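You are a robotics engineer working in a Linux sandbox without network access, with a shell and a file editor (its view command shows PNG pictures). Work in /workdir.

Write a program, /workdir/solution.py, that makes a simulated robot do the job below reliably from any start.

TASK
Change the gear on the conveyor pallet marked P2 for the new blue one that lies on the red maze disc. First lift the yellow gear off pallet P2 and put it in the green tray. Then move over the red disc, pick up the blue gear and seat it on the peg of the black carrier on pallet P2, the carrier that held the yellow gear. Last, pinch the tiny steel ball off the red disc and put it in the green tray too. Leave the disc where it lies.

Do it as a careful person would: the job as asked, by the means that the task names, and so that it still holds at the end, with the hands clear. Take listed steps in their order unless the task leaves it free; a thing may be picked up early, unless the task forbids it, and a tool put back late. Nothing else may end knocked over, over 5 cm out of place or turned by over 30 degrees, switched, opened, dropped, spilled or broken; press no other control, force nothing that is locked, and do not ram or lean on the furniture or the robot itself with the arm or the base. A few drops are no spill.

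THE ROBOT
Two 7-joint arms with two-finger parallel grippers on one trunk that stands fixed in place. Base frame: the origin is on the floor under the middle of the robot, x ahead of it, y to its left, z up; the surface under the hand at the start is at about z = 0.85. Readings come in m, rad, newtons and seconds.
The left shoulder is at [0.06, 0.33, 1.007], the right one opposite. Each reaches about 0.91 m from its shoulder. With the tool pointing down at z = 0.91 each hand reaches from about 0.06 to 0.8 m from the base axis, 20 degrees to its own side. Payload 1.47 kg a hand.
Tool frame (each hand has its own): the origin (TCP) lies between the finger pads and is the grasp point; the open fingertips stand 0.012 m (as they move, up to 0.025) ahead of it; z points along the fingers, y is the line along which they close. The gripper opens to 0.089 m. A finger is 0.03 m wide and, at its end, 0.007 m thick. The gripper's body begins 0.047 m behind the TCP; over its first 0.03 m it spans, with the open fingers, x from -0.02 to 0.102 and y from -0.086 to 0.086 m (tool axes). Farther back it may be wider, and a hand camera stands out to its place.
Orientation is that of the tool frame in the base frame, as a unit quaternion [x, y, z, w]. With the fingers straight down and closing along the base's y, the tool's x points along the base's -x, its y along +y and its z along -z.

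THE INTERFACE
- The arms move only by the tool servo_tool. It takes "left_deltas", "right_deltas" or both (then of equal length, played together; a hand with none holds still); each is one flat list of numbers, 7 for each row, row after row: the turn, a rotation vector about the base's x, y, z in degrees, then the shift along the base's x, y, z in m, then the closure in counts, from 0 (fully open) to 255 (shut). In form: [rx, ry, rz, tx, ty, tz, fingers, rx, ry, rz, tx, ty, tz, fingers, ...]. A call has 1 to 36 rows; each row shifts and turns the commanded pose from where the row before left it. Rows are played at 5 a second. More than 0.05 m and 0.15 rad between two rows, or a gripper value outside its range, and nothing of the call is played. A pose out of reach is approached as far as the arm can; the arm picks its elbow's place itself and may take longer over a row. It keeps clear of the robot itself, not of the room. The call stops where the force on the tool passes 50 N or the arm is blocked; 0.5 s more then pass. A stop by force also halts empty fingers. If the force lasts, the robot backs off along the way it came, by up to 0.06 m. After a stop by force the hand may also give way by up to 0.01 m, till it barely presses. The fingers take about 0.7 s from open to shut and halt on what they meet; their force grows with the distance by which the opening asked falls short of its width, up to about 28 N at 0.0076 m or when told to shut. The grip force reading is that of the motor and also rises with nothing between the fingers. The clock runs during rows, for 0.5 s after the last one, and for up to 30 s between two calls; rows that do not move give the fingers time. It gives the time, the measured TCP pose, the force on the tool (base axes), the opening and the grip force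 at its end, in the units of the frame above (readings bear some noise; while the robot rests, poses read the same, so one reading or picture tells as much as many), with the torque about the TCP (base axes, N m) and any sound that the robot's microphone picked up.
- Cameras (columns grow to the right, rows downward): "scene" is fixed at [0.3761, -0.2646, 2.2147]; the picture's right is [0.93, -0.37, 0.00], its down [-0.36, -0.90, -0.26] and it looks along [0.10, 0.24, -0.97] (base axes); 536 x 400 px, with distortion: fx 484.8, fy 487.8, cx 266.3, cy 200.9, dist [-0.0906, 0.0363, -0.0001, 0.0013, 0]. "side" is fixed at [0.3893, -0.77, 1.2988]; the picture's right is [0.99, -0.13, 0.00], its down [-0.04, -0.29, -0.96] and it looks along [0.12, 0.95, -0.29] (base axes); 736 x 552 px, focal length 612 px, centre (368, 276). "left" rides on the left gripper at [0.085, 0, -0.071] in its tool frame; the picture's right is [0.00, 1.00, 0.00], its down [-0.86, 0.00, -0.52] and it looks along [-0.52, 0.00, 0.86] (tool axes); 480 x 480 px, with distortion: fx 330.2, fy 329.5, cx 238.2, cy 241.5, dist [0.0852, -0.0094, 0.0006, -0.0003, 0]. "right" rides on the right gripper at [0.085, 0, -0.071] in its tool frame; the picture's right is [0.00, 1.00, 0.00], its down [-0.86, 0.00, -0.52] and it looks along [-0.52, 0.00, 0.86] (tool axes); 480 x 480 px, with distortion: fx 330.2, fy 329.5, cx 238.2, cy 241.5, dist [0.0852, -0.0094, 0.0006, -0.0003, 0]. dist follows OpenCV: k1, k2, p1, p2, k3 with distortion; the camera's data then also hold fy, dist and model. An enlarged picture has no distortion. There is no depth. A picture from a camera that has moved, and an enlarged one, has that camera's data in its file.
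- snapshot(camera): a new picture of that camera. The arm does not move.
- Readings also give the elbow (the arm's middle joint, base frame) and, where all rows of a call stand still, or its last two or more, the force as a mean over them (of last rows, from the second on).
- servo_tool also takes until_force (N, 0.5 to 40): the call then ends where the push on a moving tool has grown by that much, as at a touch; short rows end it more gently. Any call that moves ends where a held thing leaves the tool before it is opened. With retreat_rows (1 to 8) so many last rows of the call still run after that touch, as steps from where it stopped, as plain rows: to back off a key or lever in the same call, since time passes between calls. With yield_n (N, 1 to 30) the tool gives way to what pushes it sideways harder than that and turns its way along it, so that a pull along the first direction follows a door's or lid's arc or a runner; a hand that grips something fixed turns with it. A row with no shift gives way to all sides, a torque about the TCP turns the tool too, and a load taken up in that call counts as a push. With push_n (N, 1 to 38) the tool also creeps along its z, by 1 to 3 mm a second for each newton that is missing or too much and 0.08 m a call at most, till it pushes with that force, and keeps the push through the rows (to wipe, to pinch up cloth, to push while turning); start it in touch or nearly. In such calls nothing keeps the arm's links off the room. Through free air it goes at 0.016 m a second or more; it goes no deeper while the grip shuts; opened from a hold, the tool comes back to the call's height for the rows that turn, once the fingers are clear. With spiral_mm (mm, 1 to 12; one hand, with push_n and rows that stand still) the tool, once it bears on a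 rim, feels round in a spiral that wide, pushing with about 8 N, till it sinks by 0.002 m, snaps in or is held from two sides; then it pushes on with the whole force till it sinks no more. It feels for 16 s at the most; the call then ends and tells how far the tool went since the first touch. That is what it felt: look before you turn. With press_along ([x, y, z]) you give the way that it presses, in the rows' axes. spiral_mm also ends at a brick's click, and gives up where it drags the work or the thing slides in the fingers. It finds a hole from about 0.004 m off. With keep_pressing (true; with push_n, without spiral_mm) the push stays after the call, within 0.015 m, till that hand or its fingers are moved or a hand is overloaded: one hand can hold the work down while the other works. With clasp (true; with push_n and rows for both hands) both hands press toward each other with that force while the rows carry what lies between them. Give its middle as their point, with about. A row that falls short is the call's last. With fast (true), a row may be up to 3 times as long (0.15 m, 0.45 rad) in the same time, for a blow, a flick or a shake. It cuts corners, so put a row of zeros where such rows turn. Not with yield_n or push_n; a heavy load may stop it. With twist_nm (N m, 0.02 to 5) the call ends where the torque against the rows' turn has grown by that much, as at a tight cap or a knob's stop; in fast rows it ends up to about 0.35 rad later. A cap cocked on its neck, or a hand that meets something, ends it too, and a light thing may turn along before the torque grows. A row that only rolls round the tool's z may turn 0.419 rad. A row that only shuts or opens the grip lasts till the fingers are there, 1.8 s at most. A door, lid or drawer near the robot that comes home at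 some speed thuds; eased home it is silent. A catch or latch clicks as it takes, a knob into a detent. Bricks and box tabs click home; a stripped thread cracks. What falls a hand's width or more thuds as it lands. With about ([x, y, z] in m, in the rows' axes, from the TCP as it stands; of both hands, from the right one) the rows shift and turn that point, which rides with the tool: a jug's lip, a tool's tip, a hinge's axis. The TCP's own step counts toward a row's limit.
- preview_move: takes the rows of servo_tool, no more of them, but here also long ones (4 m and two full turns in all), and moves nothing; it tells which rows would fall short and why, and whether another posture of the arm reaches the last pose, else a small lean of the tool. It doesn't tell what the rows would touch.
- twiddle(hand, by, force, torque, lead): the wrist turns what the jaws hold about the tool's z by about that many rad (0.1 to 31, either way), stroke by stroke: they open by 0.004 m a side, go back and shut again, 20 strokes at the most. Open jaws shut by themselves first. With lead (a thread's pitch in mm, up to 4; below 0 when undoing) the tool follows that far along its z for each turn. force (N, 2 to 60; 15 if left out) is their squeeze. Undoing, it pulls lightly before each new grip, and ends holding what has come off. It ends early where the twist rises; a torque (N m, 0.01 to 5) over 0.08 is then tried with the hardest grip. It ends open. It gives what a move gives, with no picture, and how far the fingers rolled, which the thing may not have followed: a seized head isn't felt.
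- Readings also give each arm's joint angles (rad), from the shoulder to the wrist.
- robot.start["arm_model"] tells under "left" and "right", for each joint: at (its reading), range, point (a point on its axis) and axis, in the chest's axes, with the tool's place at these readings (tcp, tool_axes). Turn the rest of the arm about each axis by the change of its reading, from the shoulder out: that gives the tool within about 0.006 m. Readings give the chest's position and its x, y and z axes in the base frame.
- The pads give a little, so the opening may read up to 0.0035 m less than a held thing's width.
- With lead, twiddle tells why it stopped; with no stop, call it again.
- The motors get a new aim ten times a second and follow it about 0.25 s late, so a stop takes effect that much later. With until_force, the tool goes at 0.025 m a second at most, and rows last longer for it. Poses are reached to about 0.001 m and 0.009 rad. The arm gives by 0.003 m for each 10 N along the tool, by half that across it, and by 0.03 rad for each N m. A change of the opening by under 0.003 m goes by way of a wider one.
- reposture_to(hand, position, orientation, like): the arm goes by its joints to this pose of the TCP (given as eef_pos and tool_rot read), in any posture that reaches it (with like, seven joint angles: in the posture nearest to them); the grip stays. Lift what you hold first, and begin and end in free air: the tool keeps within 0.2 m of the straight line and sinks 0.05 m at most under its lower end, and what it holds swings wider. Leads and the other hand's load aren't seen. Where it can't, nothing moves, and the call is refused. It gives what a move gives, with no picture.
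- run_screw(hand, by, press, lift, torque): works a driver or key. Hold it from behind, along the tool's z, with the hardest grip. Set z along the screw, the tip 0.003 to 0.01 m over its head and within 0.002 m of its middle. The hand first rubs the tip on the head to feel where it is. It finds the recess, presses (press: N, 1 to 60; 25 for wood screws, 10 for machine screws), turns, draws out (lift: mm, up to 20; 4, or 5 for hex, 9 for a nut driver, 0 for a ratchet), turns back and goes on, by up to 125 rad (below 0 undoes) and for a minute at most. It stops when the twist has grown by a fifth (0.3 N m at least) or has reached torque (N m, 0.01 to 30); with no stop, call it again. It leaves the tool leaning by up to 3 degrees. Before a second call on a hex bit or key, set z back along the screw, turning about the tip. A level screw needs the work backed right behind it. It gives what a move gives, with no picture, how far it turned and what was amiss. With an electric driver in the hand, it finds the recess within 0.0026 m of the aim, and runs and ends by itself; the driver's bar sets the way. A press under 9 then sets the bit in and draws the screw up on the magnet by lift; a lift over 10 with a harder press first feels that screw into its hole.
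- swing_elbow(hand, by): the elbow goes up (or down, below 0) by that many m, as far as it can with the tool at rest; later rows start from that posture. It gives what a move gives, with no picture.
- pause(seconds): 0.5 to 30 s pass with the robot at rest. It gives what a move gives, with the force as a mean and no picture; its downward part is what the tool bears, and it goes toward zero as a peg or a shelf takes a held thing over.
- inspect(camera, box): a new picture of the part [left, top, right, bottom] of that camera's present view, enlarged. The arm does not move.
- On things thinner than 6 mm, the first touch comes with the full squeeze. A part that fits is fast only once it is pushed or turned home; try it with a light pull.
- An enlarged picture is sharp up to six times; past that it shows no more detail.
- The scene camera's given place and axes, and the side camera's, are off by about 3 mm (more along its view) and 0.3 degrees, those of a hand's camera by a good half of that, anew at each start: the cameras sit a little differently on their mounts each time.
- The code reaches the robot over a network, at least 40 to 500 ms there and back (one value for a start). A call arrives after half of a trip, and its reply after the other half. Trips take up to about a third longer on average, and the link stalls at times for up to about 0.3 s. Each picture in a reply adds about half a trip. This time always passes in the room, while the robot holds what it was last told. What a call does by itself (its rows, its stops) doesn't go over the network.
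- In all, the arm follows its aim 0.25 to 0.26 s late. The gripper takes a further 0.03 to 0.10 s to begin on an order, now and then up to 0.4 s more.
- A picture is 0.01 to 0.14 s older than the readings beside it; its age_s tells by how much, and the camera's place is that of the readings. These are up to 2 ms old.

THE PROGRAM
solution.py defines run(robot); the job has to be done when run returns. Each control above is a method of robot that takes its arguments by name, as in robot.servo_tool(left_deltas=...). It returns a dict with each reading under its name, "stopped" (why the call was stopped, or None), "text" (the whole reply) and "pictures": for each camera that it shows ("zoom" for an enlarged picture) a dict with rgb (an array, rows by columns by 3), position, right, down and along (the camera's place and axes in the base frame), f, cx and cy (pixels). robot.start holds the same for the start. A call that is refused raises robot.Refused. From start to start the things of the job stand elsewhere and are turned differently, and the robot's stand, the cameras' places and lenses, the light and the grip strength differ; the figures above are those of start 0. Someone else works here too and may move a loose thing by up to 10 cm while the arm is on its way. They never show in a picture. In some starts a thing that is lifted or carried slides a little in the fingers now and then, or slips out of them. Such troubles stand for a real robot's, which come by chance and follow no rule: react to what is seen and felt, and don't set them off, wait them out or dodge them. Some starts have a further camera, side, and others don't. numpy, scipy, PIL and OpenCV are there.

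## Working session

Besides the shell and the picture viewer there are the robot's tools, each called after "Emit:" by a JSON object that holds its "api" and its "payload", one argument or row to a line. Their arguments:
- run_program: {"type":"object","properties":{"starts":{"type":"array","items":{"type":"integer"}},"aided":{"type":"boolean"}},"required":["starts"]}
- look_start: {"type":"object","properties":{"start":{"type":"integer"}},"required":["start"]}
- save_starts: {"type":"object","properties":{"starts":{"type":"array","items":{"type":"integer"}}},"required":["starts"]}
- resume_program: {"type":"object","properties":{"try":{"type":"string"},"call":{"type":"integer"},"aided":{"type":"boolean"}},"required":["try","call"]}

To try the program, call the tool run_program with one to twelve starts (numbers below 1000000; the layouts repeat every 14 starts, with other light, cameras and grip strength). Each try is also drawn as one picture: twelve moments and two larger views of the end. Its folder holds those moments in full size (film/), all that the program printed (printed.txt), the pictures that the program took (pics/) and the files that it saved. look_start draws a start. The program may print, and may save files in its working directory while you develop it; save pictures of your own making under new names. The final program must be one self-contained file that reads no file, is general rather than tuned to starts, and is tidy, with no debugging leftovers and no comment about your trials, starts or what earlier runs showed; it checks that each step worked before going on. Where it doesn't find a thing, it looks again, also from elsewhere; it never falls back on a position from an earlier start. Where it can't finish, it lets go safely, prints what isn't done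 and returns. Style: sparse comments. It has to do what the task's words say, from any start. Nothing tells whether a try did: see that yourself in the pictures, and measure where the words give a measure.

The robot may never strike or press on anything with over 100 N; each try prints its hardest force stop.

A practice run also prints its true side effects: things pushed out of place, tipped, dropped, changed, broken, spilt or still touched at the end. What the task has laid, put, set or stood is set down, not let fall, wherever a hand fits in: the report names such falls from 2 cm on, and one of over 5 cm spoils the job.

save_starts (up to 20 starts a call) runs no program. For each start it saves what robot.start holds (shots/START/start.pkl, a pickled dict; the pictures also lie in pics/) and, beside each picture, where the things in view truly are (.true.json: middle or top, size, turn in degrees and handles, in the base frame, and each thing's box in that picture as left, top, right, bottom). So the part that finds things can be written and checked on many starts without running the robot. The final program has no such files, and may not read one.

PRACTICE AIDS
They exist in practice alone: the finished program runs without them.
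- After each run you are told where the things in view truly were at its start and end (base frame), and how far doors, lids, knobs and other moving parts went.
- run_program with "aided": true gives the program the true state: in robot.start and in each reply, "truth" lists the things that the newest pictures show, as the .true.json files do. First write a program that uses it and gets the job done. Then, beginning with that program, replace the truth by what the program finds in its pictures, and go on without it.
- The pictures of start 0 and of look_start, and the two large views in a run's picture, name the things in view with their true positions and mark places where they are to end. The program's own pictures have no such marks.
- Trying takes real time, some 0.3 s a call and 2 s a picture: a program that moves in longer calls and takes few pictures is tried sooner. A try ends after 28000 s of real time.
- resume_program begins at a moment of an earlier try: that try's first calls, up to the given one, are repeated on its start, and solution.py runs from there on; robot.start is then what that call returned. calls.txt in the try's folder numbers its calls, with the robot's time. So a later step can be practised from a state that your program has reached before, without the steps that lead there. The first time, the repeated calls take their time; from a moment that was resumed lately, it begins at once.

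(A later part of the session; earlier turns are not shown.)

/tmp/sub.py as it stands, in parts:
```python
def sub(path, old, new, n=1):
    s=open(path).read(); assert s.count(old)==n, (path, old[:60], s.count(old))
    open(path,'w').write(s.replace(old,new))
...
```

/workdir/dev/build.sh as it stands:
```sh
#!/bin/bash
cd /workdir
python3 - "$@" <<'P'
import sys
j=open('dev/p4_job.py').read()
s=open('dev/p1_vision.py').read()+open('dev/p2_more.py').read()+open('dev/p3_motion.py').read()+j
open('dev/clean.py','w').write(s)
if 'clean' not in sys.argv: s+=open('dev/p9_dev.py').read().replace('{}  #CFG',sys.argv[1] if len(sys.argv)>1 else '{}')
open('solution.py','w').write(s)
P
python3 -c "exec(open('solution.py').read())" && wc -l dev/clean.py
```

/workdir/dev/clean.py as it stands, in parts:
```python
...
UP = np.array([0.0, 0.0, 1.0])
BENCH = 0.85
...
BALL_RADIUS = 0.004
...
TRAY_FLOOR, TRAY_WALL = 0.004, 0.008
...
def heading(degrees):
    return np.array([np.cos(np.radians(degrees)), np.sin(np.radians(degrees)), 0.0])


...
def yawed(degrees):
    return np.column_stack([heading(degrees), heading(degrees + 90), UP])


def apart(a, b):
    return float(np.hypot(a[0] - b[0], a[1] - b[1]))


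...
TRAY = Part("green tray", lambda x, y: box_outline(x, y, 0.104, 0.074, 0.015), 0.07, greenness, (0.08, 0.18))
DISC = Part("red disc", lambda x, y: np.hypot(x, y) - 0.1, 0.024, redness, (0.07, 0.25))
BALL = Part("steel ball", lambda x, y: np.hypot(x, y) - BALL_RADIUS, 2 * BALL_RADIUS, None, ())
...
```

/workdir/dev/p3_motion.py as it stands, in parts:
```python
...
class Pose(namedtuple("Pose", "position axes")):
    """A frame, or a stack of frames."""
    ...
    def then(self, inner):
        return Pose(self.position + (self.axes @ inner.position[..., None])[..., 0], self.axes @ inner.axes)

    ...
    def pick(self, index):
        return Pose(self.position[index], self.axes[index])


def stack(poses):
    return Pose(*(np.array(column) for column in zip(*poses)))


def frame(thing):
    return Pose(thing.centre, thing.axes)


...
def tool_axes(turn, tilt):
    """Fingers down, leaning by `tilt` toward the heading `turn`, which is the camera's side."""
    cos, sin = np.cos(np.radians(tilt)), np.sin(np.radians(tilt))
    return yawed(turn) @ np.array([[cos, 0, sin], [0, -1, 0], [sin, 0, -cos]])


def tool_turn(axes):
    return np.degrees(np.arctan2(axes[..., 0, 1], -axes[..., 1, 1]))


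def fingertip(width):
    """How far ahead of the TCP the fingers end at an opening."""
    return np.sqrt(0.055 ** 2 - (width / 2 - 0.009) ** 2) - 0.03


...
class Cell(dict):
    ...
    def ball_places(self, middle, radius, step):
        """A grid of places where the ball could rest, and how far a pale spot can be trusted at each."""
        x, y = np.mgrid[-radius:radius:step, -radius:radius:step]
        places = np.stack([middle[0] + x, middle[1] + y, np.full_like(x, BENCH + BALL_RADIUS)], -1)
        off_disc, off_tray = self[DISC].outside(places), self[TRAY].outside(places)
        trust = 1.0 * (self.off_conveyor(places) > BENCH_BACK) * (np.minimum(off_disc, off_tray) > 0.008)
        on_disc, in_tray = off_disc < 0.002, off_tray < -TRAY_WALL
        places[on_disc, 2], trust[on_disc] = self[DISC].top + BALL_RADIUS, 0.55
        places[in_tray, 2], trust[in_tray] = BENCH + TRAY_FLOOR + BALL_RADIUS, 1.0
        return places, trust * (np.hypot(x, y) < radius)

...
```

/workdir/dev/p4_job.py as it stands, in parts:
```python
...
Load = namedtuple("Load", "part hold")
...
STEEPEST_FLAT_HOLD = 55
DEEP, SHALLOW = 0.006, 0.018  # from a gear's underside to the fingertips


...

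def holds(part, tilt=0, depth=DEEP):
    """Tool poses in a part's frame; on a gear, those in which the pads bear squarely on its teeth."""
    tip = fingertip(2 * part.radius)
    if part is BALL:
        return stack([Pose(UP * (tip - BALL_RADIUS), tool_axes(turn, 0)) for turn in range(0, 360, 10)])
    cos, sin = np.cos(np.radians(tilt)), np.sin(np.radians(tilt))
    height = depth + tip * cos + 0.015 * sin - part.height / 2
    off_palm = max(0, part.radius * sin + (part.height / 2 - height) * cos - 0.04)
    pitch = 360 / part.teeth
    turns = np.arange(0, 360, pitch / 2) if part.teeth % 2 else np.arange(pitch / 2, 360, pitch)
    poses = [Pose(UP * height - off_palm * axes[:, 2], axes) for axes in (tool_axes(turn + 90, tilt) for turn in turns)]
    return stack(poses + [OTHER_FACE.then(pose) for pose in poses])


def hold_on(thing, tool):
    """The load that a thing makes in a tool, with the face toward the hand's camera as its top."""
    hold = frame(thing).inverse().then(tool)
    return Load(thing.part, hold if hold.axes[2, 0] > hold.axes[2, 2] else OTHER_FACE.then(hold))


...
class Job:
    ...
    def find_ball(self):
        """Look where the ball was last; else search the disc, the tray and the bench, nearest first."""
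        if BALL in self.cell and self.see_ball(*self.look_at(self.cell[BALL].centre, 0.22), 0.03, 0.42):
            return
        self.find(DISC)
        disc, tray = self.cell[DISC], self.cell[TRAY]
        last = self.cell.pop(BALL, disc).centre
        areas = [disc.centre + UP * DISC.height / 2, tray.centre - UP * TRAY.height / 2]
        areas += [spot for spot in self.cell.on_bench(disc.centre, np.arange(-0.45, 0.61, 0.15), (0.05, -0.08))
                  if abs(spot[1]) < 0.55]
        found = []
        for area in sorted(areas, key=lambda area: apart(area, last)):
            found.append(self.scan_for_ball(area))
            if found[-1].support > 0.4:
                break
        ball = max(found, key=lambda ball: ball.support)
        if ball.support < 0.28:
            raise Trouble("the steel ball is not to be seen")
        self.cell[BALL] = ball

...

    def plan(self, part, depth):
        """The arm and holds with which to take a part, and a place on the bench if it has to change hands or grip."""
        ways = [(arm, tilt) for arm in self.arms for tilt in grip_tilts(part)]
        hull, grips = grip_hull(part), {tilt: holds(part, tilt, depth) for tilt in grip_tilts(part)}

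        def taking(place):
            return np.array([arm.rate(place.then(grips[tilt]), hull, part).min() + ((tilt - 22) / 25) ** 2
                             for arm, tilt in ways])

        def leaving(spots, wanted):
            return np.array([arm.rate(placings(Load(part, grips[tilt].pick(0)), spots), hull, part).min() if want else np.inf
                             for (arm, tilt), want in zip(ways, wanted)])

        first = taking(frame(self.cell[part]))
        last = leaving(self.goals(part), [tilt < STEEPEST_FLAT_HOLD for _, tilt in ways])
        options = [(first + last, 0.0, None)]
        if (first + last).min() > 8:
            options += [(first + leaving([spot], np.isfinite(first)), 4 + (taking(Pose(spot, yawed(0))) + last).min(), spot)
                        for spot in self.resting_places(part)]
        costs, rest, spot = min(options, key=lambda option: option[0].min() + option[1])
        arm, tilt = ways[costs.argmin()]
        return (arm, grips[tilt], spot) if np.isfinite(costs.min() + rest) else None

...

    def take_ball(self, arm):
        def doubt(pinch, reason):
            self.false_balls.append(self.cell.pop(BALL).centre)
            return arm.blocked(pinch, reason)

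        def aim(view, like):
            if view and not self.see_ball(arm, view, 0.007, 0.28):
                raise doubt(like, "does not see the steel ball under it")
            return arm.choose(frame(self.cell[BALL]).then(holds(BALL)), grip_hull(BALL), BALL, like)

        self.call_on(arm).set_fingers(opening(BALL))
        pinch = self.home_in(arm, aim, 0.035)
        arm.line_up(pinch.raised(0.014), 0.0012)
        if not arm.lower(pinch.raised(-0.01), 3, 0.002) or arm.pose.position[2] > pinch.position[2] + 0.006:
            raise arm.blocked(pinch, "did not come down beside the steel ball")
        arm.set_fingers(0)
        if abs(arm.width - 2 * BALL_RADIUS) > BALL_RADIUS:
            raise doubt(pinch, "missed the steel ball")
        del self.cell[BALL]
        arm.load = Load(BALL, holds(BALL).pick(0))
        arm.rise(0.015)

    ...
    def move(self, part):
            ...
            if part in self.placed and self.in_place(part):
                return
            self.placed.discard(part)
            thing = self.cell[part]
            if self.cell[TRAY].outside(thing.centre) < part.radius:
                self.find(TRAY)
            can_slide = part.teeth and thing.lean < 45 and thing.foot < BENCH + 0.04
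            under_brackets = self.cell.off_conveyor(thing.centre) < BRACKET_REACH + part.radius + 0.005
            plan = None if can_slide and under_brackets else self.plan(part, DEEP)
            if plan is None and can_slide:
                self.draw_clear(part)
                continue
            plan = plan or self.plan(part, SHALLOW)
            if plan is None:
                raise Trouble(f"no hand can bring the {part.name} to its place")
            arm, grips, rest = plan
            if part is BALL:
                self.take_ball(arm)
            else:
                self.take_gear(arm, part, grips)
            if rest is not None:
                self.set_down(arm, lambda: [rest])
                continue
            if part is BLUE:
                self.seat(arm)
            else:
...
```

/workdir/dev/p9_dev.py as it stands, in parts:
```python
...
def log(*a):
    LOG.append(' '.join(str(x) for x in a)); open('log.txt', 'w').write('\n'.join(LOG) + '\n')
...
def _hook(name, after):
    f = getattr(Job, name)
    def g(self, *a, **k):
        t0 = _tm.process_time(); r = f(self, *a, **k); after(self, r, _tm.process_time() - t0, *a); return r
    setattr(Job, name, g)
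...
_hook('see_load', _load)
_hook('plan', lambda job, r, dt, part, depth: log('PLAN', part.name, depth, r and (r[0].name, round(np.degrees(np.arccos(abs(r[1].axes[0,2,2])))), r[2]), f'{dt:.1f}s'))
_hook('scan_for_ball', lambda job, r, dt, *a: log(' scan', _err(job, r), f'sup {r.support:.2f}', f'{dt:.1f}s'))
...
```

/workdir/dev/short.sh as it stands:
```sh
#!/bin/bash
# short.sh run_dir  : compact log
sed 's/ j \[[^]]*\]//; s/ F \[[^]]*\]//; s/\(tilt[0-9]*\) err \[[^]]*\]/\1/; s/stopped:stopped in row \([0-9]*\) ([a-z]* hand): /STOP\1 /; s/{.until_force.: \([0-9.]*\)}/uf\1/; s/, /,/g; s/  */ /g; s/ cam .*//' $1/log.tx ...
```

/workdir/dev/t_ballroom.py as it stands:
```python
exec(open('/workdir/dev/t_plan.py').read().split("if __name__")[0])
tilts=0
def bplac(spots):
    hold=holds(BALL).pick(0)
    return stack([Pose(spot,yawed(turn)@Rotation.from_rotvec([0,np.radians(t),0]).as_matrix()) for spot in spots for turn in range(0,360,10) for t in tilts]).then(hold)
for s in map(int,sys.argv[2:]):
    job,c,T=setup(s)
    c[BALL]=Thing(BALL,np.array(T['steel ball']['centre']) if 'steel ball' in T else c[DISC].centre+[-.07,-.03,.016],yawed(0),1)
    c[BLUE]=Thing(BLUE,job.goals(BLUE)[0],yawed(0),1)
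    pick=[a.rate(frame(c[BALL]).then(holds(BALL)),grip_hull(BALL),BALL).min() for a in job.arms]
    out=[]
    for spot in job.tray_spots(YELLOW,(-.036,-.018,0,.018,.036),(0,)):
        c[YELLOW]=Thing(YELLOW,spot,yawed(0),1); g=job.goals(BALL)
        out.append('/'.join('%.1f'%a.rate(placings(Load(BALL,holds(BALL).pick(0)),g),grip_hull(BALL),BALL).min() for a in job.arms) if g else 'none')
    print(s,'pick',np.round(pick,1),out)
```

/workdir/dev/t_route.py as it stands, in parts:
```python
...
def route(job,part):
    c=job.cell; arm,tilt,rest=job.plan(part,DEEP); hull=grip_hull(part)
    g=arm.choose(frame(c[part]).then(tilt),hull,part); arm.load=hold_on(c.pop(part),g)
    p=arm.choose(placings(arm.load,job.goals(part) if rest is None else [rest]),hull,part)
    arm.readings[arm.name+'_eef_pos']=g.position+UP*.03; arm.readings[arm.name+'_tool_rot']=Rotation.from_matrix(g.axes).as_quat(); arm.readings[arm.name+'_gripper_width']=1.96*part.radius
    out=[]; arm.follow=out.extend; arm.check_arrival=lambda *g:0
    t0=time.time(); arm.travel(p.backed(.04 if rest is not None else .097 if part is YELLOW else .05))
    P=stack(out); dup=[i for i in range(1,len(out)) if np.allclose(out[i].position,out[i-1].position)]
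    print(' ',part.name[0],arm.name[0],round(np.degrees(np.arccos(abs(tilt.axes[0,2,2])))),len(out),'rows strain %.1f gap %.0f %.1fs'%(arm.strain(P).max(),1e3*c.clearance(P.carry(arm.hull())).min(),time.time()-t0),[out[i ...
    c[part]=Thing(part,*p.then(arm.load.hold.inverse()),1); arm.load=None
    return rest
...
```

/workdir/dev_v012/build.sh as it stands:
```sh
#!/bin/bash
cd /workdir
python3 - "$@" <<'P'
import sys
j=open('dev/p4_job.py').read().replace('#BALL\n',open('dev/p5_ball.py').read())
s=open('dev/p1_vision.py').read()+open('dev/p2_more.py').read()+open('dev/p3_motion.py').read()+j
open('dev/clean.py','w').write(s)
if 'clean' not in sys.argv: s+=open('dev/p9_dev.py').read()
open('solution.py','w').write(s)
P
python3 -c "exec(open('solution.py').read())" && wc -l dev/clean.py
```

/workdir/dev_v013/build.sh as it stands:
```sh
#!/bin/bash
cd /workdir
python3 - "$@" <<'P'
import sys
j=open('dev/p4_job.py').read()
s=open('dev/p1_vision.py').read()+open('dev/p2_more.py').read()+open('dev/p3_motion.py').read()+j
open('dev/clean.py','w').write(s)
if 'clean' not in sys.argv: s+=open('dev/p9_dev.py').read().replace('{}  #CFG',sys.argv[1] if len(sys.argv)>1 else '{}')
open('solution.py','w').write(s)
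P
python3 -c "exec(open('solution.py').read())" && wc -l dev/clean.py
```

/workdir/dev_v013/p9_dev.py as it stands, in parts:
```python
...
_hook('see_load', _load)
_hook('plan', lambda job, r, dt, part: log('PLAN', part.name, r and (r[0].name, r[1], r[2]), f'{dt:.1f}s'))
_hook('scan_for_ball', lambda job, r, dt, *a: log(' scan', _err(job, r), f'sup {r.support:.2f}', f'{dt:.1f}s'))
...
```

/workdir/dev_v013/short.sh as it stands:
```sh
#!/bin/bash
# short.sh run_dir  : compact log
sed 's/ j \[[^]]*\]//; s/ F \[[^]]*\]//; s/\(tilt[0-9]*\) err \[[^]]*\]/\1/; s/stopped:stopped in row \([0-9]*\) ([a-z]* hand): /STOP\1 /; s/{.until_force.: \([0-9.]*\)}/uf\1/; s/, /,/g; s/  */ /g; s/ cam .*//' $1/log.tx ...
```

```bash
cd /workdir && grep -E "^ (ball|scan)" runs/01[2-7]*/log.txt | grep -E "sup 0\.[234]" | cut -c1-140 | head -50
```

```text
runs/012_start13/log.txt: scan True [0.337, -0.036, 0.878] err [-1.7, -0.1, 0.0] sup 0.37 0.6s
runs/012_start13/log.txt: ball True [0.336, -0.038, 0.878] err [-2.6, -1.8, -0.0] sup 0.32 0.0s
runs/012_start13/log.txt: ball True [0.425, 0.207, 0.858] err [-0.2, -1.6, 0.0] sup 0.40 0.1s
runs/012_start14/log.txt: scan True [0.401, -0.098, 0.878] err [-1.3, -0.4, 0.0] sup 0.31 1.4s
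runs/012_start14/log.txt: ball True [0.402, -0.095, 0.878] err [0.5, 2.8, 0.0] sup 0.28 0.0s
runs/012_start15/log.txt: scan True [0.379, -0.087, 0.878] err [-1.0, 0.3, 0.0] sup 0.32 0.7s
runs/012_start15/log.txt: ball True [0.377, -0.089, 0.878] err [-2.5, -2.0, 0.0] sup 0.34 0.0s
runs/012_start15/log.txt: ball True [0.479, 0.126, 0.858] err [-1.1, -1.0, -0.0] sup 0.31 0.1s
runs/012_start16/log.txt: scan True [0.449, -0.114, 0.878] err [2.2, 0.9, 0.0] sup 0.32 0.6s
runs/012_start16/log.txt: ball True [0.448, -0.118, 0.878] err [1.5, -3.2, 0.0] sup 0.32 0.0s
runs/012_start16/log.txt: ball True [0.541, 0.208, 0.858] err [2.8, -0.8, 0.0] sup 0.45 0.1s
runs/012_start17/log.txt: scan True [0.448, 0.062, 0.878] err [-1.4, -1.0, 0.0] sup 0.37 0.6s
runs/012_start17/log.txt: ball True [0.45, 0.062, 0.878] err [0.5, -0.9, 0.0] sup 0.36 0.0s
runs/012_start17/log.txt: ball True [0.451, 0.515, 0.858] err [-0.8, -0.2, 0.0] sup 0.48 0.1s
runs/012_start18/log.txt: scan True [0.399, 0.037, 0.854] err [17.2, 58.9, -24.0] sup 0.26 1.3s
runs/012_start18/log.txt: scan True [0.521, 0.009, 0.854] err [139.2, 31.1, -24.0] sup 0.26 1.4s
runs/012_start18/log.txt: scan True [0.535, -0.011, 0.854] err [152.6, 11.0, -24.0] sup 0.26 1.2s
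runs/012_start18/log.txt: scan True [0.523, 0.006, 0.854] err [140.9, 28.1, -24.0] sup 0.26 1.2s
runs/012_start18/log.txt: scan True [0.53, -0.004, 0.854] err [148.3, 18.4, -24.0] sup 0.26 1.2s
runs/012_start18/log.txt: scan True [0.525, 0.004, 0.854] err [142.6, 26.1, -24.0] sup 0.26 1.5s
runs/012_start18/log.txt: scan True [0.524, 0.004, 0.854] err [142.1, 26.2, -24.0] sup 0.26 1.2s
runs/012_start18/log.txt: scan True [0.525, 0.003, 0.854] err [143.5, 25.2, -24.0] sup 0.26 1.2s
runs/012_start19/log.txt: scan True [0.335, -0.149, 0.878] err [-0.5, -0.0, 0.0] sup 0.37 0.7s
runs/012_start19/log.txt: ball True [0.335, -0.15, 0.878] err [-0.5, -0.7, 0.0] sup 0.38 0.0s
runs/012_start19/log.txt: ball True [0.351, 0.122, 0.858] err [-0.3, -0.3, 0.0] sup 0.43 0.1s
runs/012_start21/log.txt: scan True [0.434, -0.102, 0.878] err [-1.5, -0.3, 0.0] sup 0.36 0.8s
runs/012_start21/log.txt: ball True [0.435, -0.103, 0.878] err [-0.2, -0.6, 0.0] sup 0.38 0.0s
runs/012_start21/log.txt: ball True [0.435, 0.407, 0.858] err [1.2, 0.5, 0.0] sup 0.34 0.1s
runs/012_start22/log.txt: scan True [0.217, -0.147, 0.878] err [0.2, 0.1, 0.0] sup 0.38 0.6s
runs/012_start22/log.txt: ball True [0.218, -0.147, 0.878] err [0.7, -0.2, 0.0] sup 0.35 0.0s
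runs/012_start8/log.txt: scan True [0.216, -0.147, 0.878] err [-1.4, -0.4, 0.0] sup 0.36 0.7s
runs/012_start8/log.txt: ball True [0.221, -0.145, 0.878] err [4.0, 1.6, 0.0] sup 0.30 0.0s
runs/015_start29/log.txt: ball True [0.378, -0.088, 0.878] err [-1.5, -1.1, 0.0] sup 0.47 0.1s
runs/017_start42/log.txt: ball True [0.6, 0.254, 0.858] err [160.4, 144.6, 4.0] sup 0.44 0.2s
runs/017_start42/log.txt: ball False [0.6, 0.254, 0.858] err [160.4, 144.6, 4.0] sup 0.44 0.2s
```

```bash
cd /workdir && python3 - <<'P'
exec(open('/tmp/sub.py').read())
sub(j,'''DEEP, SHALLOW = 0.006, 0.018  # from a gear's underside to the fingertips
''','')
sub(j,'''def holds(part, tilt=0, depth=DEEP):
    """Tool poses in a part's frame; on a gear, those in which the pads bear squarely on its teeth."""
    tip = fingertip(2 * part.radius)
    if part is BALL:
        return stack([Pose(UP * (tip - BALL_RADIUS), tool_axes(turn, 0)) for turn in range(0, 360, 10)])
    cos, sin = np.cos(np.radians(tilt)), np.sin(np.radians(tilt))
    height = depth + tip * cos + 0.015 * sin - part.height / 2
''','''def holds(part, tilt, cramped):
    """Tool poses in a part's frame; on a gear, those in which the pads bear squarely on its teeth.

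    In a cramped place a gear is taken higher up, and the ball near the pads' edge.
    """
    tip = fingertip(2 * part.radius)
    if part is BALL:
        return stack([Pose(UP * (tip - BALL_RADIUS) + aside * heading(turn), tool_axes(turn, 0))
                      for aside in ((-0.01, 0.01) if cramped else (0,)) for turn in range(0, 360, 10)])
    cos, sin = np.cos(np.radians(tilt)), np.sin(np.radians(tilt))
    height = (0.018 if cramped else 0.006) + tip * cos + 0.015 * sin - part.height / 2
''')
sub(j,'def plan(self, part, depth):','def plan(self, part, cramped):')
sub(j,'holds(part, tilt, depth) for tilt','holds(part, tilt, cramped) for tilt')
sub(j,'self.plan(part, DEEP)','self.plan(part, cramped=False)')
sub(j,'self.plan(part, SHALLOW)','self.plan(part, cramped=True)')
sub(j,'def take_ball(self, arm):','def take_ball(self, arm, grips):')
sub(j,'frame(self.cell[BALL]).then(holds(BALL))','frame(self.cell[BALL]).then(grips)')
sub(j,'''        del self.cell[BALL]
        arm.load = Load(BALL, holds(BALL).pick(0))
''','''        arm.load = hold_on(self.cell.pop(BALL)._replace(axes=yawed(tool_turn(pinch.axes))), pinch)
''')
sub(j,'self.take_ball(arm)','self.take_ball(arm, grips)')
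sub(j,'''        last = self.cell.pop(BALL, disc).centre
        areas = [disc.centre + UP * DISC.height / 2, tray.centre - UP * TRAY.height / 2]
''','''        areas = [self.cell.pop(BALL).centre] if BALL in self.cell else []
        areas += [disc.centre + UP * DISC.height / 2, tray.centre - UP * TRAY.height / 2]
''')
sub(j,'key=lambda area: apart(area, last))','key=lambda area: apart(area, areas[0]))')
sub(m,'''        places[in_tray, 2], trust[in_tray] = BENCH + TRAY_FLOOR + BALL_RADIUS, 1.0
''','''        places[in_tray, 2] = BENCH + TRAY_FLOOR + BALL_RADIUS
        trust[in_tray] = np.where(off_tray[in_tray] < -3 * TRAY_WALL, 1.0, 0.55)
''')
sub(h,"_hook('plan', lambda job, r, dt, part, depth: log('PLAN', part.name, depth,","_hook('plan', lambda job, r, dt, part: log('PLAN', part.name,")
P
sed -i 's/job.plan(part,DEEP)/job.plan(part,False)/' dev/t_plan.py dev/t_route.py; sed -i 's/holds(BALL)/holds(BALL,0,False)/g' dev/t_ballroom.py
dev/build.sh "{'offset':0.006,'drops':1,'p':0.5,'seed':1,'wmin':0.004,'wmax':0.02}"; python3 dev/t_plan.py 0
```

```text
1336 dev/clean.py
0 yellow r 22 pick az 37 c 1.6 gap 10.9 place [0.52  0.206 0.879] az 70 c 1.0 gap 9.6  1.8s
0 steel  l 0 pick az -50 c 0.0 gap 12.8 place [0.455 0.197 0.879] az -0 c 1.4 gap 8.3  1.2s
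```

Emit:
{"api": "run_program", "payload": {
  "starts": [37,39,42],
  "aided": true
}}

```text
start 37: the program ran to its end; ended at 237 s after 106 calls; force stops 0; side effects: none; picture: runs/018_start37/film.png
truly, at the start (base frame, m): 9-tooth gear middle [0.583, -0.193, 1.026], turned -73.0 degrees; good tray top [0.242, 0.245, 0.854], turned 151.0 degrees; 12-tooth gear middle [0.31, -0.11, 0.892], turned -90.0 degrees; carrier top [0.582, -0.193, 1.008], turned -90.0 degrees; mode switch middle [0.278, -0.662, 0.924], turned to 0.0 degrees (shut 0.0, open 90.0); loading stop switch middle [0.278, -0.728, 0.924], turned to 0.0 degrees (shut 0.0, open 90.0); inspection stop switch middle [0.278, -0.794, 0.924], turned to 0.0 degrees (shut 0.0, open 90.0); loading stop finger middle [0.557, 0.081, 0.983], slid to -0.0 (shut 0.0, open 0.042); conveyor pallet middle [0.582, 0.167, 0.995], turned -90.0 degrees; passed-parts tray middle [0.242, 0.245, 0.885], turned 151.0 degrees; inspection stop finger middle [0.557, -0.279, 0.983], slid to -0.0 (shut 0.0, open 0.042); gear carrier middle [0.582, -0.193, 1.015], turned -90.0 degrees
truly, at the end (base frame, m): 9-tooth gear middle [0.255, 0.252, 0.872], turned -90.0 degrees; good tray top [0.242, 0.245, 0.854], turned 151.0 degrees; 12-tooth gear middle [0.58, -0.195, 1.026], turned -90.0 degrees; carrier top [0.58, -0.195, 1.008], turned -90.0 degrees; steel ball middle [0.188, 0.275, 0.858], turned -180.0 degrees; start button middle [0.202, -0.657, 0.918], slid to -0.0 (shut 0.0, open 0.004); mode switch middle [0.278, -0.662, 0.924], turned to 0.0 degrees (shut 0.0, open 90.0); stop button middle [0.202, -0.713, 0.918], slid to -0.0 (shut 0.0, open 0.004); 10-tooth gear middle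 [0.21, 0.75, 0.868], turned 90.0 degrees; 14-tooth gear middle [0.325, 0.755, 0.868], turned 85.0 degrees
truly, parts that move: mode switch turns from 0 (shut) to 90 (open) degrees: 0 at the start, 0 to 0 on the way, 0 at the end; loading stop switch turns from 0 (shut) to 90 (open) degrees: 0 at the start, 0 to 0 on the way, 0 at the end; inspection stop switch turns from 0 (shut) to 90 (open) degrees: 0 at the start, 0 to 0 on the way, 0 at the end; loading stop finger slides from 0 (shut) to 42 (open) mm: -0 at the start, -0 to -0 on the way, -0 at the end; inspection stop finger slides from 0 (shut) to 42 (open) mm: -0 at the start, -0 to -0 on the way, -0 at the end; right bend wheel turns from 0 (shut) to 360 (open) degrees: 0 at the start, 0 to 0 on the way, 0 at the end; start button slides from 0 (shut) to 4 (open) mm: -0 at the start, -0 to -0 on the way, -0 at the end; stop button slides from 0 (shut) to 4 (open) mm: -0 at the start, -0 to -0 on the way, -0 at the end
Setback: the steel ball slipped out of the left hand
end 236.6 pictures 34

start 39: the program ran to its end; ended at 197 s after 117 calls; force stops 0; side effects: none; picture: runs/018_start39/film.png
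truly, at the start (base frame, m): 9-tooth gear middle [0.733, -0.144, 1.026], turned -73.0 degrees; good tray top [0.47, 0.267, 0.854], turned -6.0 degrees; 12-tooth gear middle [0.46, -0.06, 0.892], turned -90.0 degrees; carrier top [0.732, -0.143, 1.008], turned -90.0 degrees; steel ball middle [0.38, -0.003, 0.878], turned -132.0 degrees; mode switch middle [0.428, -0.612, 0.924], turned to 0.0 degrees (shut 0.0, open 90.0); start button middle [0.352, -0.607, 0.918], slid to -0.0 (shut 0.0, open 0.004); stop button middle [0.352, -0.663, 0.918], slid to -0.0 (shut 0.0, open 0.004); loading stop switch middle [0.428, -0.678, 0.924], turned to 0.0 degrees (shut 0.0, open 90.0); jog button middle [0.352, -0.719, 0.918], slid to -0.0 (shut 0.0, open 0.004); inspection stop switch middle [0.428, -0.744, 0.924], turned to 0.0 degrees (shut 0.0, open 90.0); check button middle [0.352, -0.775, 0.918], slid to -0.0 (shut 0.0, open 0.004); ring light switch middle [0.428, -0.81, 0.924], turned to 0.0 degrees (shut 0.0, open 90.0); reset button middle [0.352, -0.831, 0.918], slid to -0.0 (shut 0.0, open 0.004); speed dial middle [0.512, -0.832, 0.924], turned to 90.0 degrees (shut 0.0, open 180.0); passed-parts tray middle [0.47, 0.267, 0.885], turned -6.0 degrees
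truly, at the end (base frame, m): 9-tooth gear middle [0.469, 0.257, 0.872], turned -31.0 degrees; good tray top [0.47, 0.267, 0.854], turned -6.0 degrees; 12-tooth gear middle [0.737, -0.143, 1.026], turned -70.0 degrees; carrier top [0.736, -0.143, 1.008], turned -90.0 degrees; steel ball middle [0.408, 0.273, 0.858], turned -72.0 degrees; start button middle [0.352, -0.607, 0.918], slid to -0.0 (shut 0.0, open 0.004); stop button middle [0.352, -0.663, 0.918], slid to -0.0 (shut 0.0, open 0.004); jog button middle [0.352, -0.719, 0.918], slid to -0.0 (shut 0.0, open 0.004); mode switch middle [0.428, -0.612, 0.924], turned to 0.0 degrees (shut 0.0, open 90.0); loading stop switch middle [0.428, -0.678, 0.924], turned to 0.0 degrees (shut 0.0, open 90.0); check button middle [0.352, -0.775, 0.918], slid to -0.0 (shut 0.0, open 0.004); inspection stop switch middle [0.428, -0.744, 0.924], turned to 0.0 degrees (shut 0.0, open 90.0); reset button middle [0.352, -0.831, 0.918], slid to -0.0 (shut 0.0, open 0.004); ring light switch middle [0.428, -0.81, 0.924], turned to 0.0 degrees (shut 0.0, open 90.0); 10-tooth gear middle [0.36, 0.8, 0.868], turned 90.0 degrees
truly, parts that move: mode switch turns from 0 (shut) to 90 (open) degrees: 0 at the start, 0 to 0 on the way, 0 at the end; start button slides from 0 (shut) to 4 (open) mm: -0 at the start, -0 to -0 on the way, -0 at the end; stop button slides from 0 (shut) to 4 (open) mm: -0 at the start, -0 to -0 on the way, -0 at the end; loading stop switch turns from 0 (shut) to 90 (open) degrees: 0 at the start, 0 to 0 on the way, 0 at the end; jog button slides from 0 (shut) to 4 (open) mm: -0 at the start, -0 to -0 on the way, -0 at the end; inspection stop switch turns from 0 (shut) to 90 (open) degrees: 0 at the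 start, 0 to 0 on the way, 0 at the end; check button slides from 0 (shut) to 4 (open) mm: -0 at the start, -0 to -0 on the way, -0 at the end; ring light switch turns from 0 (shut) to 90 (open) degrees: 0 at the start, 0 to 0 on the way, 0 at the end
felt for hole
Setback: the steel ball slipped out of the left hand
end 196.9 pictures 41

start 42: the program ran to its end; ended at 190 s after 96 calls; force stops 0; side effects: none; picture: runs/018_start42/film.png
truly, at the start (base frame, m): 9-tooth gear middle [0.733, -0.144, 1.026], turned -73.0 degrees; good tray top [0.511, 0.196, 0.854], turned 179.0 degrees; 12-tooth gear middle [0.46, -0.06, 0.892], turned -90.0 degrees; carrier top [0.732, -0.143, 1.008], turned -90.0 degrees; steel ball middle [0.402, -0.098, 0.878], turned -125.0 degrees; start button middle [0.352, -0.607, 0.918], slid to -0.0 (shut 0.0, open 0.004); mode switch middle [0.428, -0.612, 0.924], turned to 0.0 degrees (shut 0.0, open 90.0); stop button middle [0.352, -0.663, 0.918], slid to -0.0 (shut 0.0, open 0.004); loading stop switch middle [0.428, -0.678, 0.924], turned to 0.0 degrees (shut 0.0, open 90.0); jog button middle [0.352, -0.719, 0.918], slid to -0.0 (shut 0.0, open 0.004); inspection stop switch middle [0.428, -0.744, 0.924], turned to 0.0 degrees (shut 0.0, open 90.0); check button middle [0.352, -0.775, 0.918], slid to -0.0 (shut 0.0, open 0.004); ring light switch middle [0.428, -0.81, 0.924], turned to 0.0 degrees (shut 0.0, open 90.0); reset button middle [0.352, -0.831, 0.918], slid to -0.0 (shut 0.0, open 0.004); speed dial middle [0.512, -0.832, 0.924], turned to 90.0 degrees (shut 0.0, open 180.0); passed-parts tray middle [0.511, 0.196, 0.885], turned 179.0 degrees
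truly, at the end (base frame, m): 9-tooth gear middle [0.521, 0.207, 0.872], turned -40.0 degrees; good tray top [0.511, 0.197, 0.854], turned 178.0 degrees; 12-tooth gear middle [0.733, -0.14, 1.026], turned -100.0 degrees; carrier top [0.732, -0.141, 1.008], turned -90.0 degrees; steel ball middle [0.457, 0.197, 0.858], turned -74.0 degrees; start button middle [0.352, -0.607, 0.918], slid to -0.0 (shut 0.0, open 0.004); stop button middle [0.352, -0.663, 0.918], slid to -0.0 (shut 0.0, open 0.004); jog button middle [0.352, -0.719, 0.918], slid to -0.0 (shut 0.0, open 0.004); mode switch middle [0.428, -0.612, 0.924], turned to 0.0 degrees (shut 0.0, open 90.0); loading stop switch middle [0.428, -0.678, 0.924], turned to 0.0 degrees (shut 0.0, open 90.0); check button middle [0.352, -0.775, 0.918], slid to -0.0 (shut 0.0, open 0.004); inspection stop switch middle [0.428, -0.744, 0.924], turned to 0.0 degrees (shut 0.0, open 90.0); ring light switch middle [0.428, -0.81, 0.924], turned to 0.0 degrees (shut 0.0, open 90.0)
truly, parts that move: start button slides from 0 (shut) to 4 (open) mm: -0 at the start, -0 to -0 on the way, -0 at the end; mode switch turns from 0 (shut) to 90 (open) degrees: 0 at the start, 0 to 0 on the way, 0 at the end; stop button slides from 0 (shut) to 4 (open) mm: -0 at the start, -0 to -0 on the way, -0 at the end; loading stop switch turns from 0 (shut) to 90 (open) degrees: 0 at the start, 0 to 0 on the way, 0 at the end; jog button slides from 0 (shut) to 4 (open) mm: -0 at the start, -0 to -0 on the way, -0 at the end; inspection stop switch turns from 0 (shut) to 90 (open) degrees: 0 at the start, 0 to 0 on the way, 0 at the end; check button slides from 0 (shut) to 4 (open) mm: -0 at the start, -0 to -0 on the way, -0 at the end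; ring light switch turns from 0 (shut) to 90 (open) degrees: 0 at the start, 0 to 0 on the way, 0 at the end
Setback: the right hand does not see the blue gear under it
felt for hole
end 189.4 pictures 33
```

```bash
cd /workdir && dev/short.sh runs/018_start42 | sed -n '8,125p'
```

```text
 see green tray True [0.512,0.196,0.885] err [0.7,-0.3,0.0] yaw 179 lean 0.0 sup 0.98 0.1s
 #6 t20.5 l 12r [0.6523,-0.1056,1.1363] az-36 tilt36 w 0.0889 
 see yellow gear True [0.732,-0.143,1.027] err [-1.0,0.7,0.8] yaw 127 lean 0.0 sup 0.84 0.6s
 #8 t23.1 l 3r [0.6694,-0.0983,1.1286] az-35 tilt44 w 0.0889 
 see yellow gear True [0.732,-0.143,1.027] err [-0.9,0.8,0.6] yaw 167 lean 0.0 sup 0.89 0.2s
PLAN yellow gear ('right',22,None) 1.8s
 #10 t33.0 l 35r [0.1992,0.58,1.2081] az60 tilt0 w 0.0889 
 #11 t39.1 r 27r [0.7315,-0.1431,1.0928] az37 tilt22 w 0.0886 
 see yellow gear True [0.731,-0.144,1.025] err [-1.8,0.1,-0.6] yaw -153 lean 0.0 sup 0.93 0.2s
 #13 t40.8 r 3r [0.7321,-0.1442,1.0809] az37 tilt22 w 0.0886 uf6
 #14 t42.1 r 3r [0.7316,-0.1434,1.0697] az37 tilt22 w 0.0886 uf6
 see yellow gear True [0.731,-0.144,1.025] err [-1.7,-0.0,-0.7] yaw -113 lean 0.0 sup 0.91 0.3s
 #16 t45.3 r 10r [0.7311,-0.1448,1.0332] az37 tilt22 w 0.0886 uf6
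 #17 t46.8 r 1r [0.731,-0.1449,1.0329] az37 tilt22 w 0.083 
 truth 9-tooth gear [0.734,-0.144,1.055] tilt 0
 #18 t48.9 r 7r [0.7323,-0.145,1.0616] az37 tilt22 w 0.083 uf20
 load [0.733,-0.145,1.054] err [-1.0,-1.3,-1.1] hold [-2.6,0.6,7.3] tilt 22.3
 truth 9-tooth gear [0.521,0.204,0.966] tilt 0
 #20 t55.9 r 28r [0.52,0.204,0.9779] az70 tilt23 w 0.0824 
 load [0.52,0.203,0.965] err [-0.3,-1.1,-1.0] hold [-6.0,0.2,11.4] tilt 22.7
 see green tray True [0.51,0.195,0.885] err [-0.9,-1.2,0.0] yaw 179 lean 0.0 sup 0.52 0.4s
 truth 9-tooth gear [0.523,0.207,0.888] tilt 2
 #22 t61.2 r 17r [0.5219,0.2087,0.911] az70 tilt22 w 0.0824 uf6
 truth 9-tooth gear [0.52,0.205,0.878] tilt 1
 #23 t62.4 r 3r [0.5196,0.2057,0.9002] az70 tilt23 w 0.0824 uf6
 truth 9-tooth gear [0.522,0.206,0.873] tilt 1
 #24 t64.1 r 12r [0.5209,0.2067,0.896] az70 tilt23 w 0.0824 uf3.5 STOP5 the force on the tool changed
 #25 t65.1 r 1r [0.521,0.2068,0.8961] az70 tilt23 w 0.0887 
 #26 t67.4 r 8r [0.5209,0.2066,0.933] az70 tilt23 w 0.0887 uf20
 #27 t69.3 r 6r [0.4904,0.1709,1.001] az49 tilt28 w 0.0887 
 see yellow gear True [0.52,0.206,0.871] err [-1.0,-0.3,-1.3] yaw 0 lean 0.0 sup 0.99 0.2s
 #29 t72.3 r 9r [0.3993,-0.0873,1.0901] az36 tilt28 w 0.0887 
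 see red disc True [0.438,-0.059,0.862] err [-2.5,1.0,0.0] yaw -79 lean 0.0 sup 0.97 0.0s
 #31 t74.1 r 4r [0.4203,-0.0875,0.9917] az34 tilt28 w 0.0887 
 see blue gear True [0.459,-0.061,0.892] err [-1.2,-0.9,-0.2] yaw 120 lean 0.0 sup 0.91 0.1s
PLAN blue gear ('right',30,None) 0.1s
 truth 12-tooth gear [0.399,-0.044,0.892] tilt 0
 #33 t76.0 r 4r [0.4595,-0.0591,0.962] az15 tilt30 w 0.0887 
 see blue gear False 9.2s
TROUBLE the right hand does not see the blue gear under it
 #35 t87.2 r 5r [0.3994,-0.0871,1.0929] az36 tilt28 w 0.0887 
 see red disc True [0.437,-0.058,0.862] err [-2.6,1.6,0.0] yaw -79 lean 0.0 sup 0.94 0.0s
 #37 t89.0 r 4r [0.4218,-0.0873,0.9914] az34 tilt28 w 0.0887 
 see blue gear True [0.398,-0.045,0.892] err [-0.9,-1.2,0.5] yaw 31 lean 0.0 sup 0.83 0.4s
PLAN blue gear ('right',30,None) 0.1s
 #39 t91.0 r 3r [0.3988,-0.0443,0.9614] az46 tilt30 w 0.0887 
 see blue gear True [0.398,-0.045,0.892] err [-0.8,-1.2,-0.1] yaw 31 lean 0.0 sup 0.86 0.3s
 #41 t92.9 r 3r [0.3977,-0.0448,0.9545] az47 tilt30 w 0.0887 uf6
 #42 t94.3 r 4r [0.397,-0.0452,0.9407] az46 tilt30 w 0.0887 uf6
 see blue gear True [0.398,-0.045,0.892] err [-0.7,-1.2,-0.3] yaw 31 lean 0.0 sup 0.81 0.2s
 #44 t95.9 r 1r [0.3971,-0.0452,0.941] az46 tilt30 w 0.0829 
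 #45 t96.8 r 1r [0.3987,-0.0455,0.9415] az46 tilt30 w 0.0829 
 #46 t99.4 r 10r [0.3979,-0.0443,0.9038] az47 tilt30 w 0.0829 uf6
 #47 t101.0 r 1r [0.3978,-0.0444,0.9038] az47 tilt30 w 0.0667 
 truth 12-tooth gear [0.399,-0.044,0.923] tilt 0
 #48 t103.1 r 7r [0.3988,-0.0447,0.9343] az47 tilt30 w 0.0667 uf20
 load [0.399,-0.045,0.922] err [-0.2,-0.9,-0.3] hold [-6.4,0.2,10.8] tilt 30.1
 truth 12-tooth gear [0.69,-0.165,1.076] tilt 2
 #50 t107.9 r 17r [0.6921,-0.1631,1.089] az35 tilt30 w 0.0667 
 load [0.689,-0.165,1.076] err [-1.0,-0.4,-0.3] hold [-10.1,0.1,9.6] tilt 28.3
 see carrier True [0.732,-0.144,1.006] err [-1.5,-0.7,0.3] yaw -90 lean 0.0 sup 0.69 0.3s
 truth 12-tooth gear [0.731,-0.138,1.077] tilt 0
 #52 t110.2 r 3r [0.7335,-0.1358,1.0899] az35 tilt28 w 0.0667 
 load [0.73,-0.138,1.077] err [-1.2,-1.2,-1.0] hold [-10.0,-0.1,9.3] tilt 27.8
 truth 12-tooth gear [0.732,-0.137,1.064] tilt 0
 #54 t112.3 r 4r [0.7346,-0.1351,1.0761] az35 tilt28 w 0.0667 uf6
 truth 12-tooth gear [0.73,-0.138,1.053] tilt 0
 #55 t113.6 r 3r [0.7331,-0.1359,1.0653] az35 tilt28 w 0.0667 uf6
 truth 12-tooth gear [0.731,-0.137,1.046] tilt 0
 #56 t115.4 r 12r [0.7336,-0.1353,1.0592] az35 tilt28 w 0.0667 uf6 STOP6 the force on the tool changed
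 truth 12-tooth gear [0.733,-0.14,1.027] tilt 0
 #57 t121.4 r 3r [0.7356,-0.1379,1.0395] az35 tilt28 w 0.0667 {'push_n': 8,'spiral_mm': 6,'press_along': [0,0,-1]} STOP3 it sank a
FELT time_s: 121.4
left_eef_pos: [0.1992,0.58,1.208]
left_tool_rot: [0.866,0.5,-0.001,-0.001]
left_force: [0.0,-0.4,-0.5]
left_mean force: [0.08,-0.04,0.18]
left_moment: [0.01,-0.01,-0.03]
left_gripper_width: 0.0889
left_grasp_force: 0.0
left_joint angles: [-0.311,-0.6,-0.417,1.801,-0.248,
 #58 t122.5 r 1r [0.7356,-0.1379,1.0394] az35 tilt28 w 0.0837 
 #59 t124.7 r 8r [0.7358,-0.1382,1.0764] az35 tilt28 w 0.0843 uf20
 #60 t126.6 r 6r [0.6883,-0.1531,1.1272] az16 tilt28 w 0.0837 
 #61 t127.7 r 1r [0.6884,-0.1532,1.1275] az16 tilt28 w 0.0886 
 see blue gear True [0.731,-0.14,1.025] err [-1.5,-0.4,-0.6] yaw 80 lean 0.0 sup 0.92 0.1s
 #63 t130.8 r 10r [0.4005,-0.0859,1.0899] az36 tilt28 w 0.0886 
 see red disc True [0.438,-0.059,0.862] err [-1.7,1.2,0.0] yaw -79 lean 0.0 sup 0.97 0.0s
 #65 t132.4 r 3r [0.4007,-0.0826,1.013] az35 tilt27 w 0.0886 
 #68 t136.7 r 11r [0.4431,-0.0618,1.0181] az-34 tilt8 w 0.0886 
 #71 t140.8 r 11r [0.449,-0.0512,1.0179] az36 tilt4 w 0.0886 
 scan [0.4,-0.099,0.878] err [-1.6,-1.2,0.0] sup 0.79 3.0s
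PLAN steel ball ('left',0,None) 0.6s
 #74 t148.1 r 23r [0.1985,-0.5807,1.21] az-60 tilt0 w 0.0886 
 #75 t149.8 l 1r [0.1992,0.5801,1.2081] az60 tilt0 w 0.0229 
 #76 t156.6 l 30r [0.3998,-0.0981,0.9328] az-50 tilt0 w 0.0229 
 ball True [0.401,-0.098,0.878] err [-0.8,0.2,0.0] sup 0.79 0.1s
 #79 t158.4 l 3r [0.4025,-0.0989,0.9246] az-50 tilt0 w 0.0229 uf6
 #80 t159.7 l 3r [0.4016,-0.0974,0.9128] az-50 tilt0 w 0.0229 uf6
 #81 t162.5 l 13r [0.4006,-0.098,0.8989] az-50 tilt0 w 0.0229 uf3 STOP11 the force on the tool changed
 #82 t163.6 l 1r [0.4006,-0.098,0.899] az-50 tilt0 w 0.0081 
 truth steel ball [0.401,-0.098,0.893] tilt 0
 #83 t165.1 l 4r [0.4003,-0.0974,0.9148] az-50 tilt0 w 0.0081 uf20
 truth steel ball [0.456,0.196,0.953] tilt 1
 #84 t169.1 l 14r [0.455,0.1964,0.9749] az0 tilt0 w 0.0081 
 see green tray True [0.512,0.196,0.885] err [0.6,0.4,0.0] yaw 179 lean 0.0 sup 0.54 0.4s
 truth steel ball [0.456,0.197,0.885] tilt 1
 #86 t174.3 l 18r [0.4551,0.1967,0.9065] az-0 tilt0 w 0.0081 uf6
 truth steel ball [0.457,0.196,0.872] tilt 1
 #87 t175.8 l 4r [0.4561,0.1965,0.8939] az-0 tilt0 w 0.0081 uf6
 truth steel ball [0.457,0.196,0.859] tilt 1
 #88 t178.2 l 13r [0.4559,0.1965,0.8788] az0 tilt0 w 0.0081 uf3.5 STOP9 the force on the tool changed 
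 #89 t179.2 l 1r [0.4559,0.1965,0.8791] az0 tilt0 w 0.0219 
 #90 t180.3 l 2r [0.4558,0.1966,0.8867] az0 tilt0 w 0.0219 uf20
 #91 t183.4 l 12r [0.413,0.2111,0.9759] az-19 tilt28 w 0.0219 
 #92 t184.7 l 1r [0.4137,0.211,0.9759] az-19 tilt28 w 0.0888 
 ball True [0.457,0.196,0.858] err [0.2,-0.8,0.0] sup 1.18 0.3s
 #95 t189.4 l 16r [0.1991,0.5825,1.2091] az60 tilt0 w 0.0888 
```

```bash
cd /workdir && dev/build.sh "{'place':{'y':[('flip','pallet')],'b':[('pallet','disc','flip')]},'seed':2}"
```

```text
1336 dev/clean.py
```

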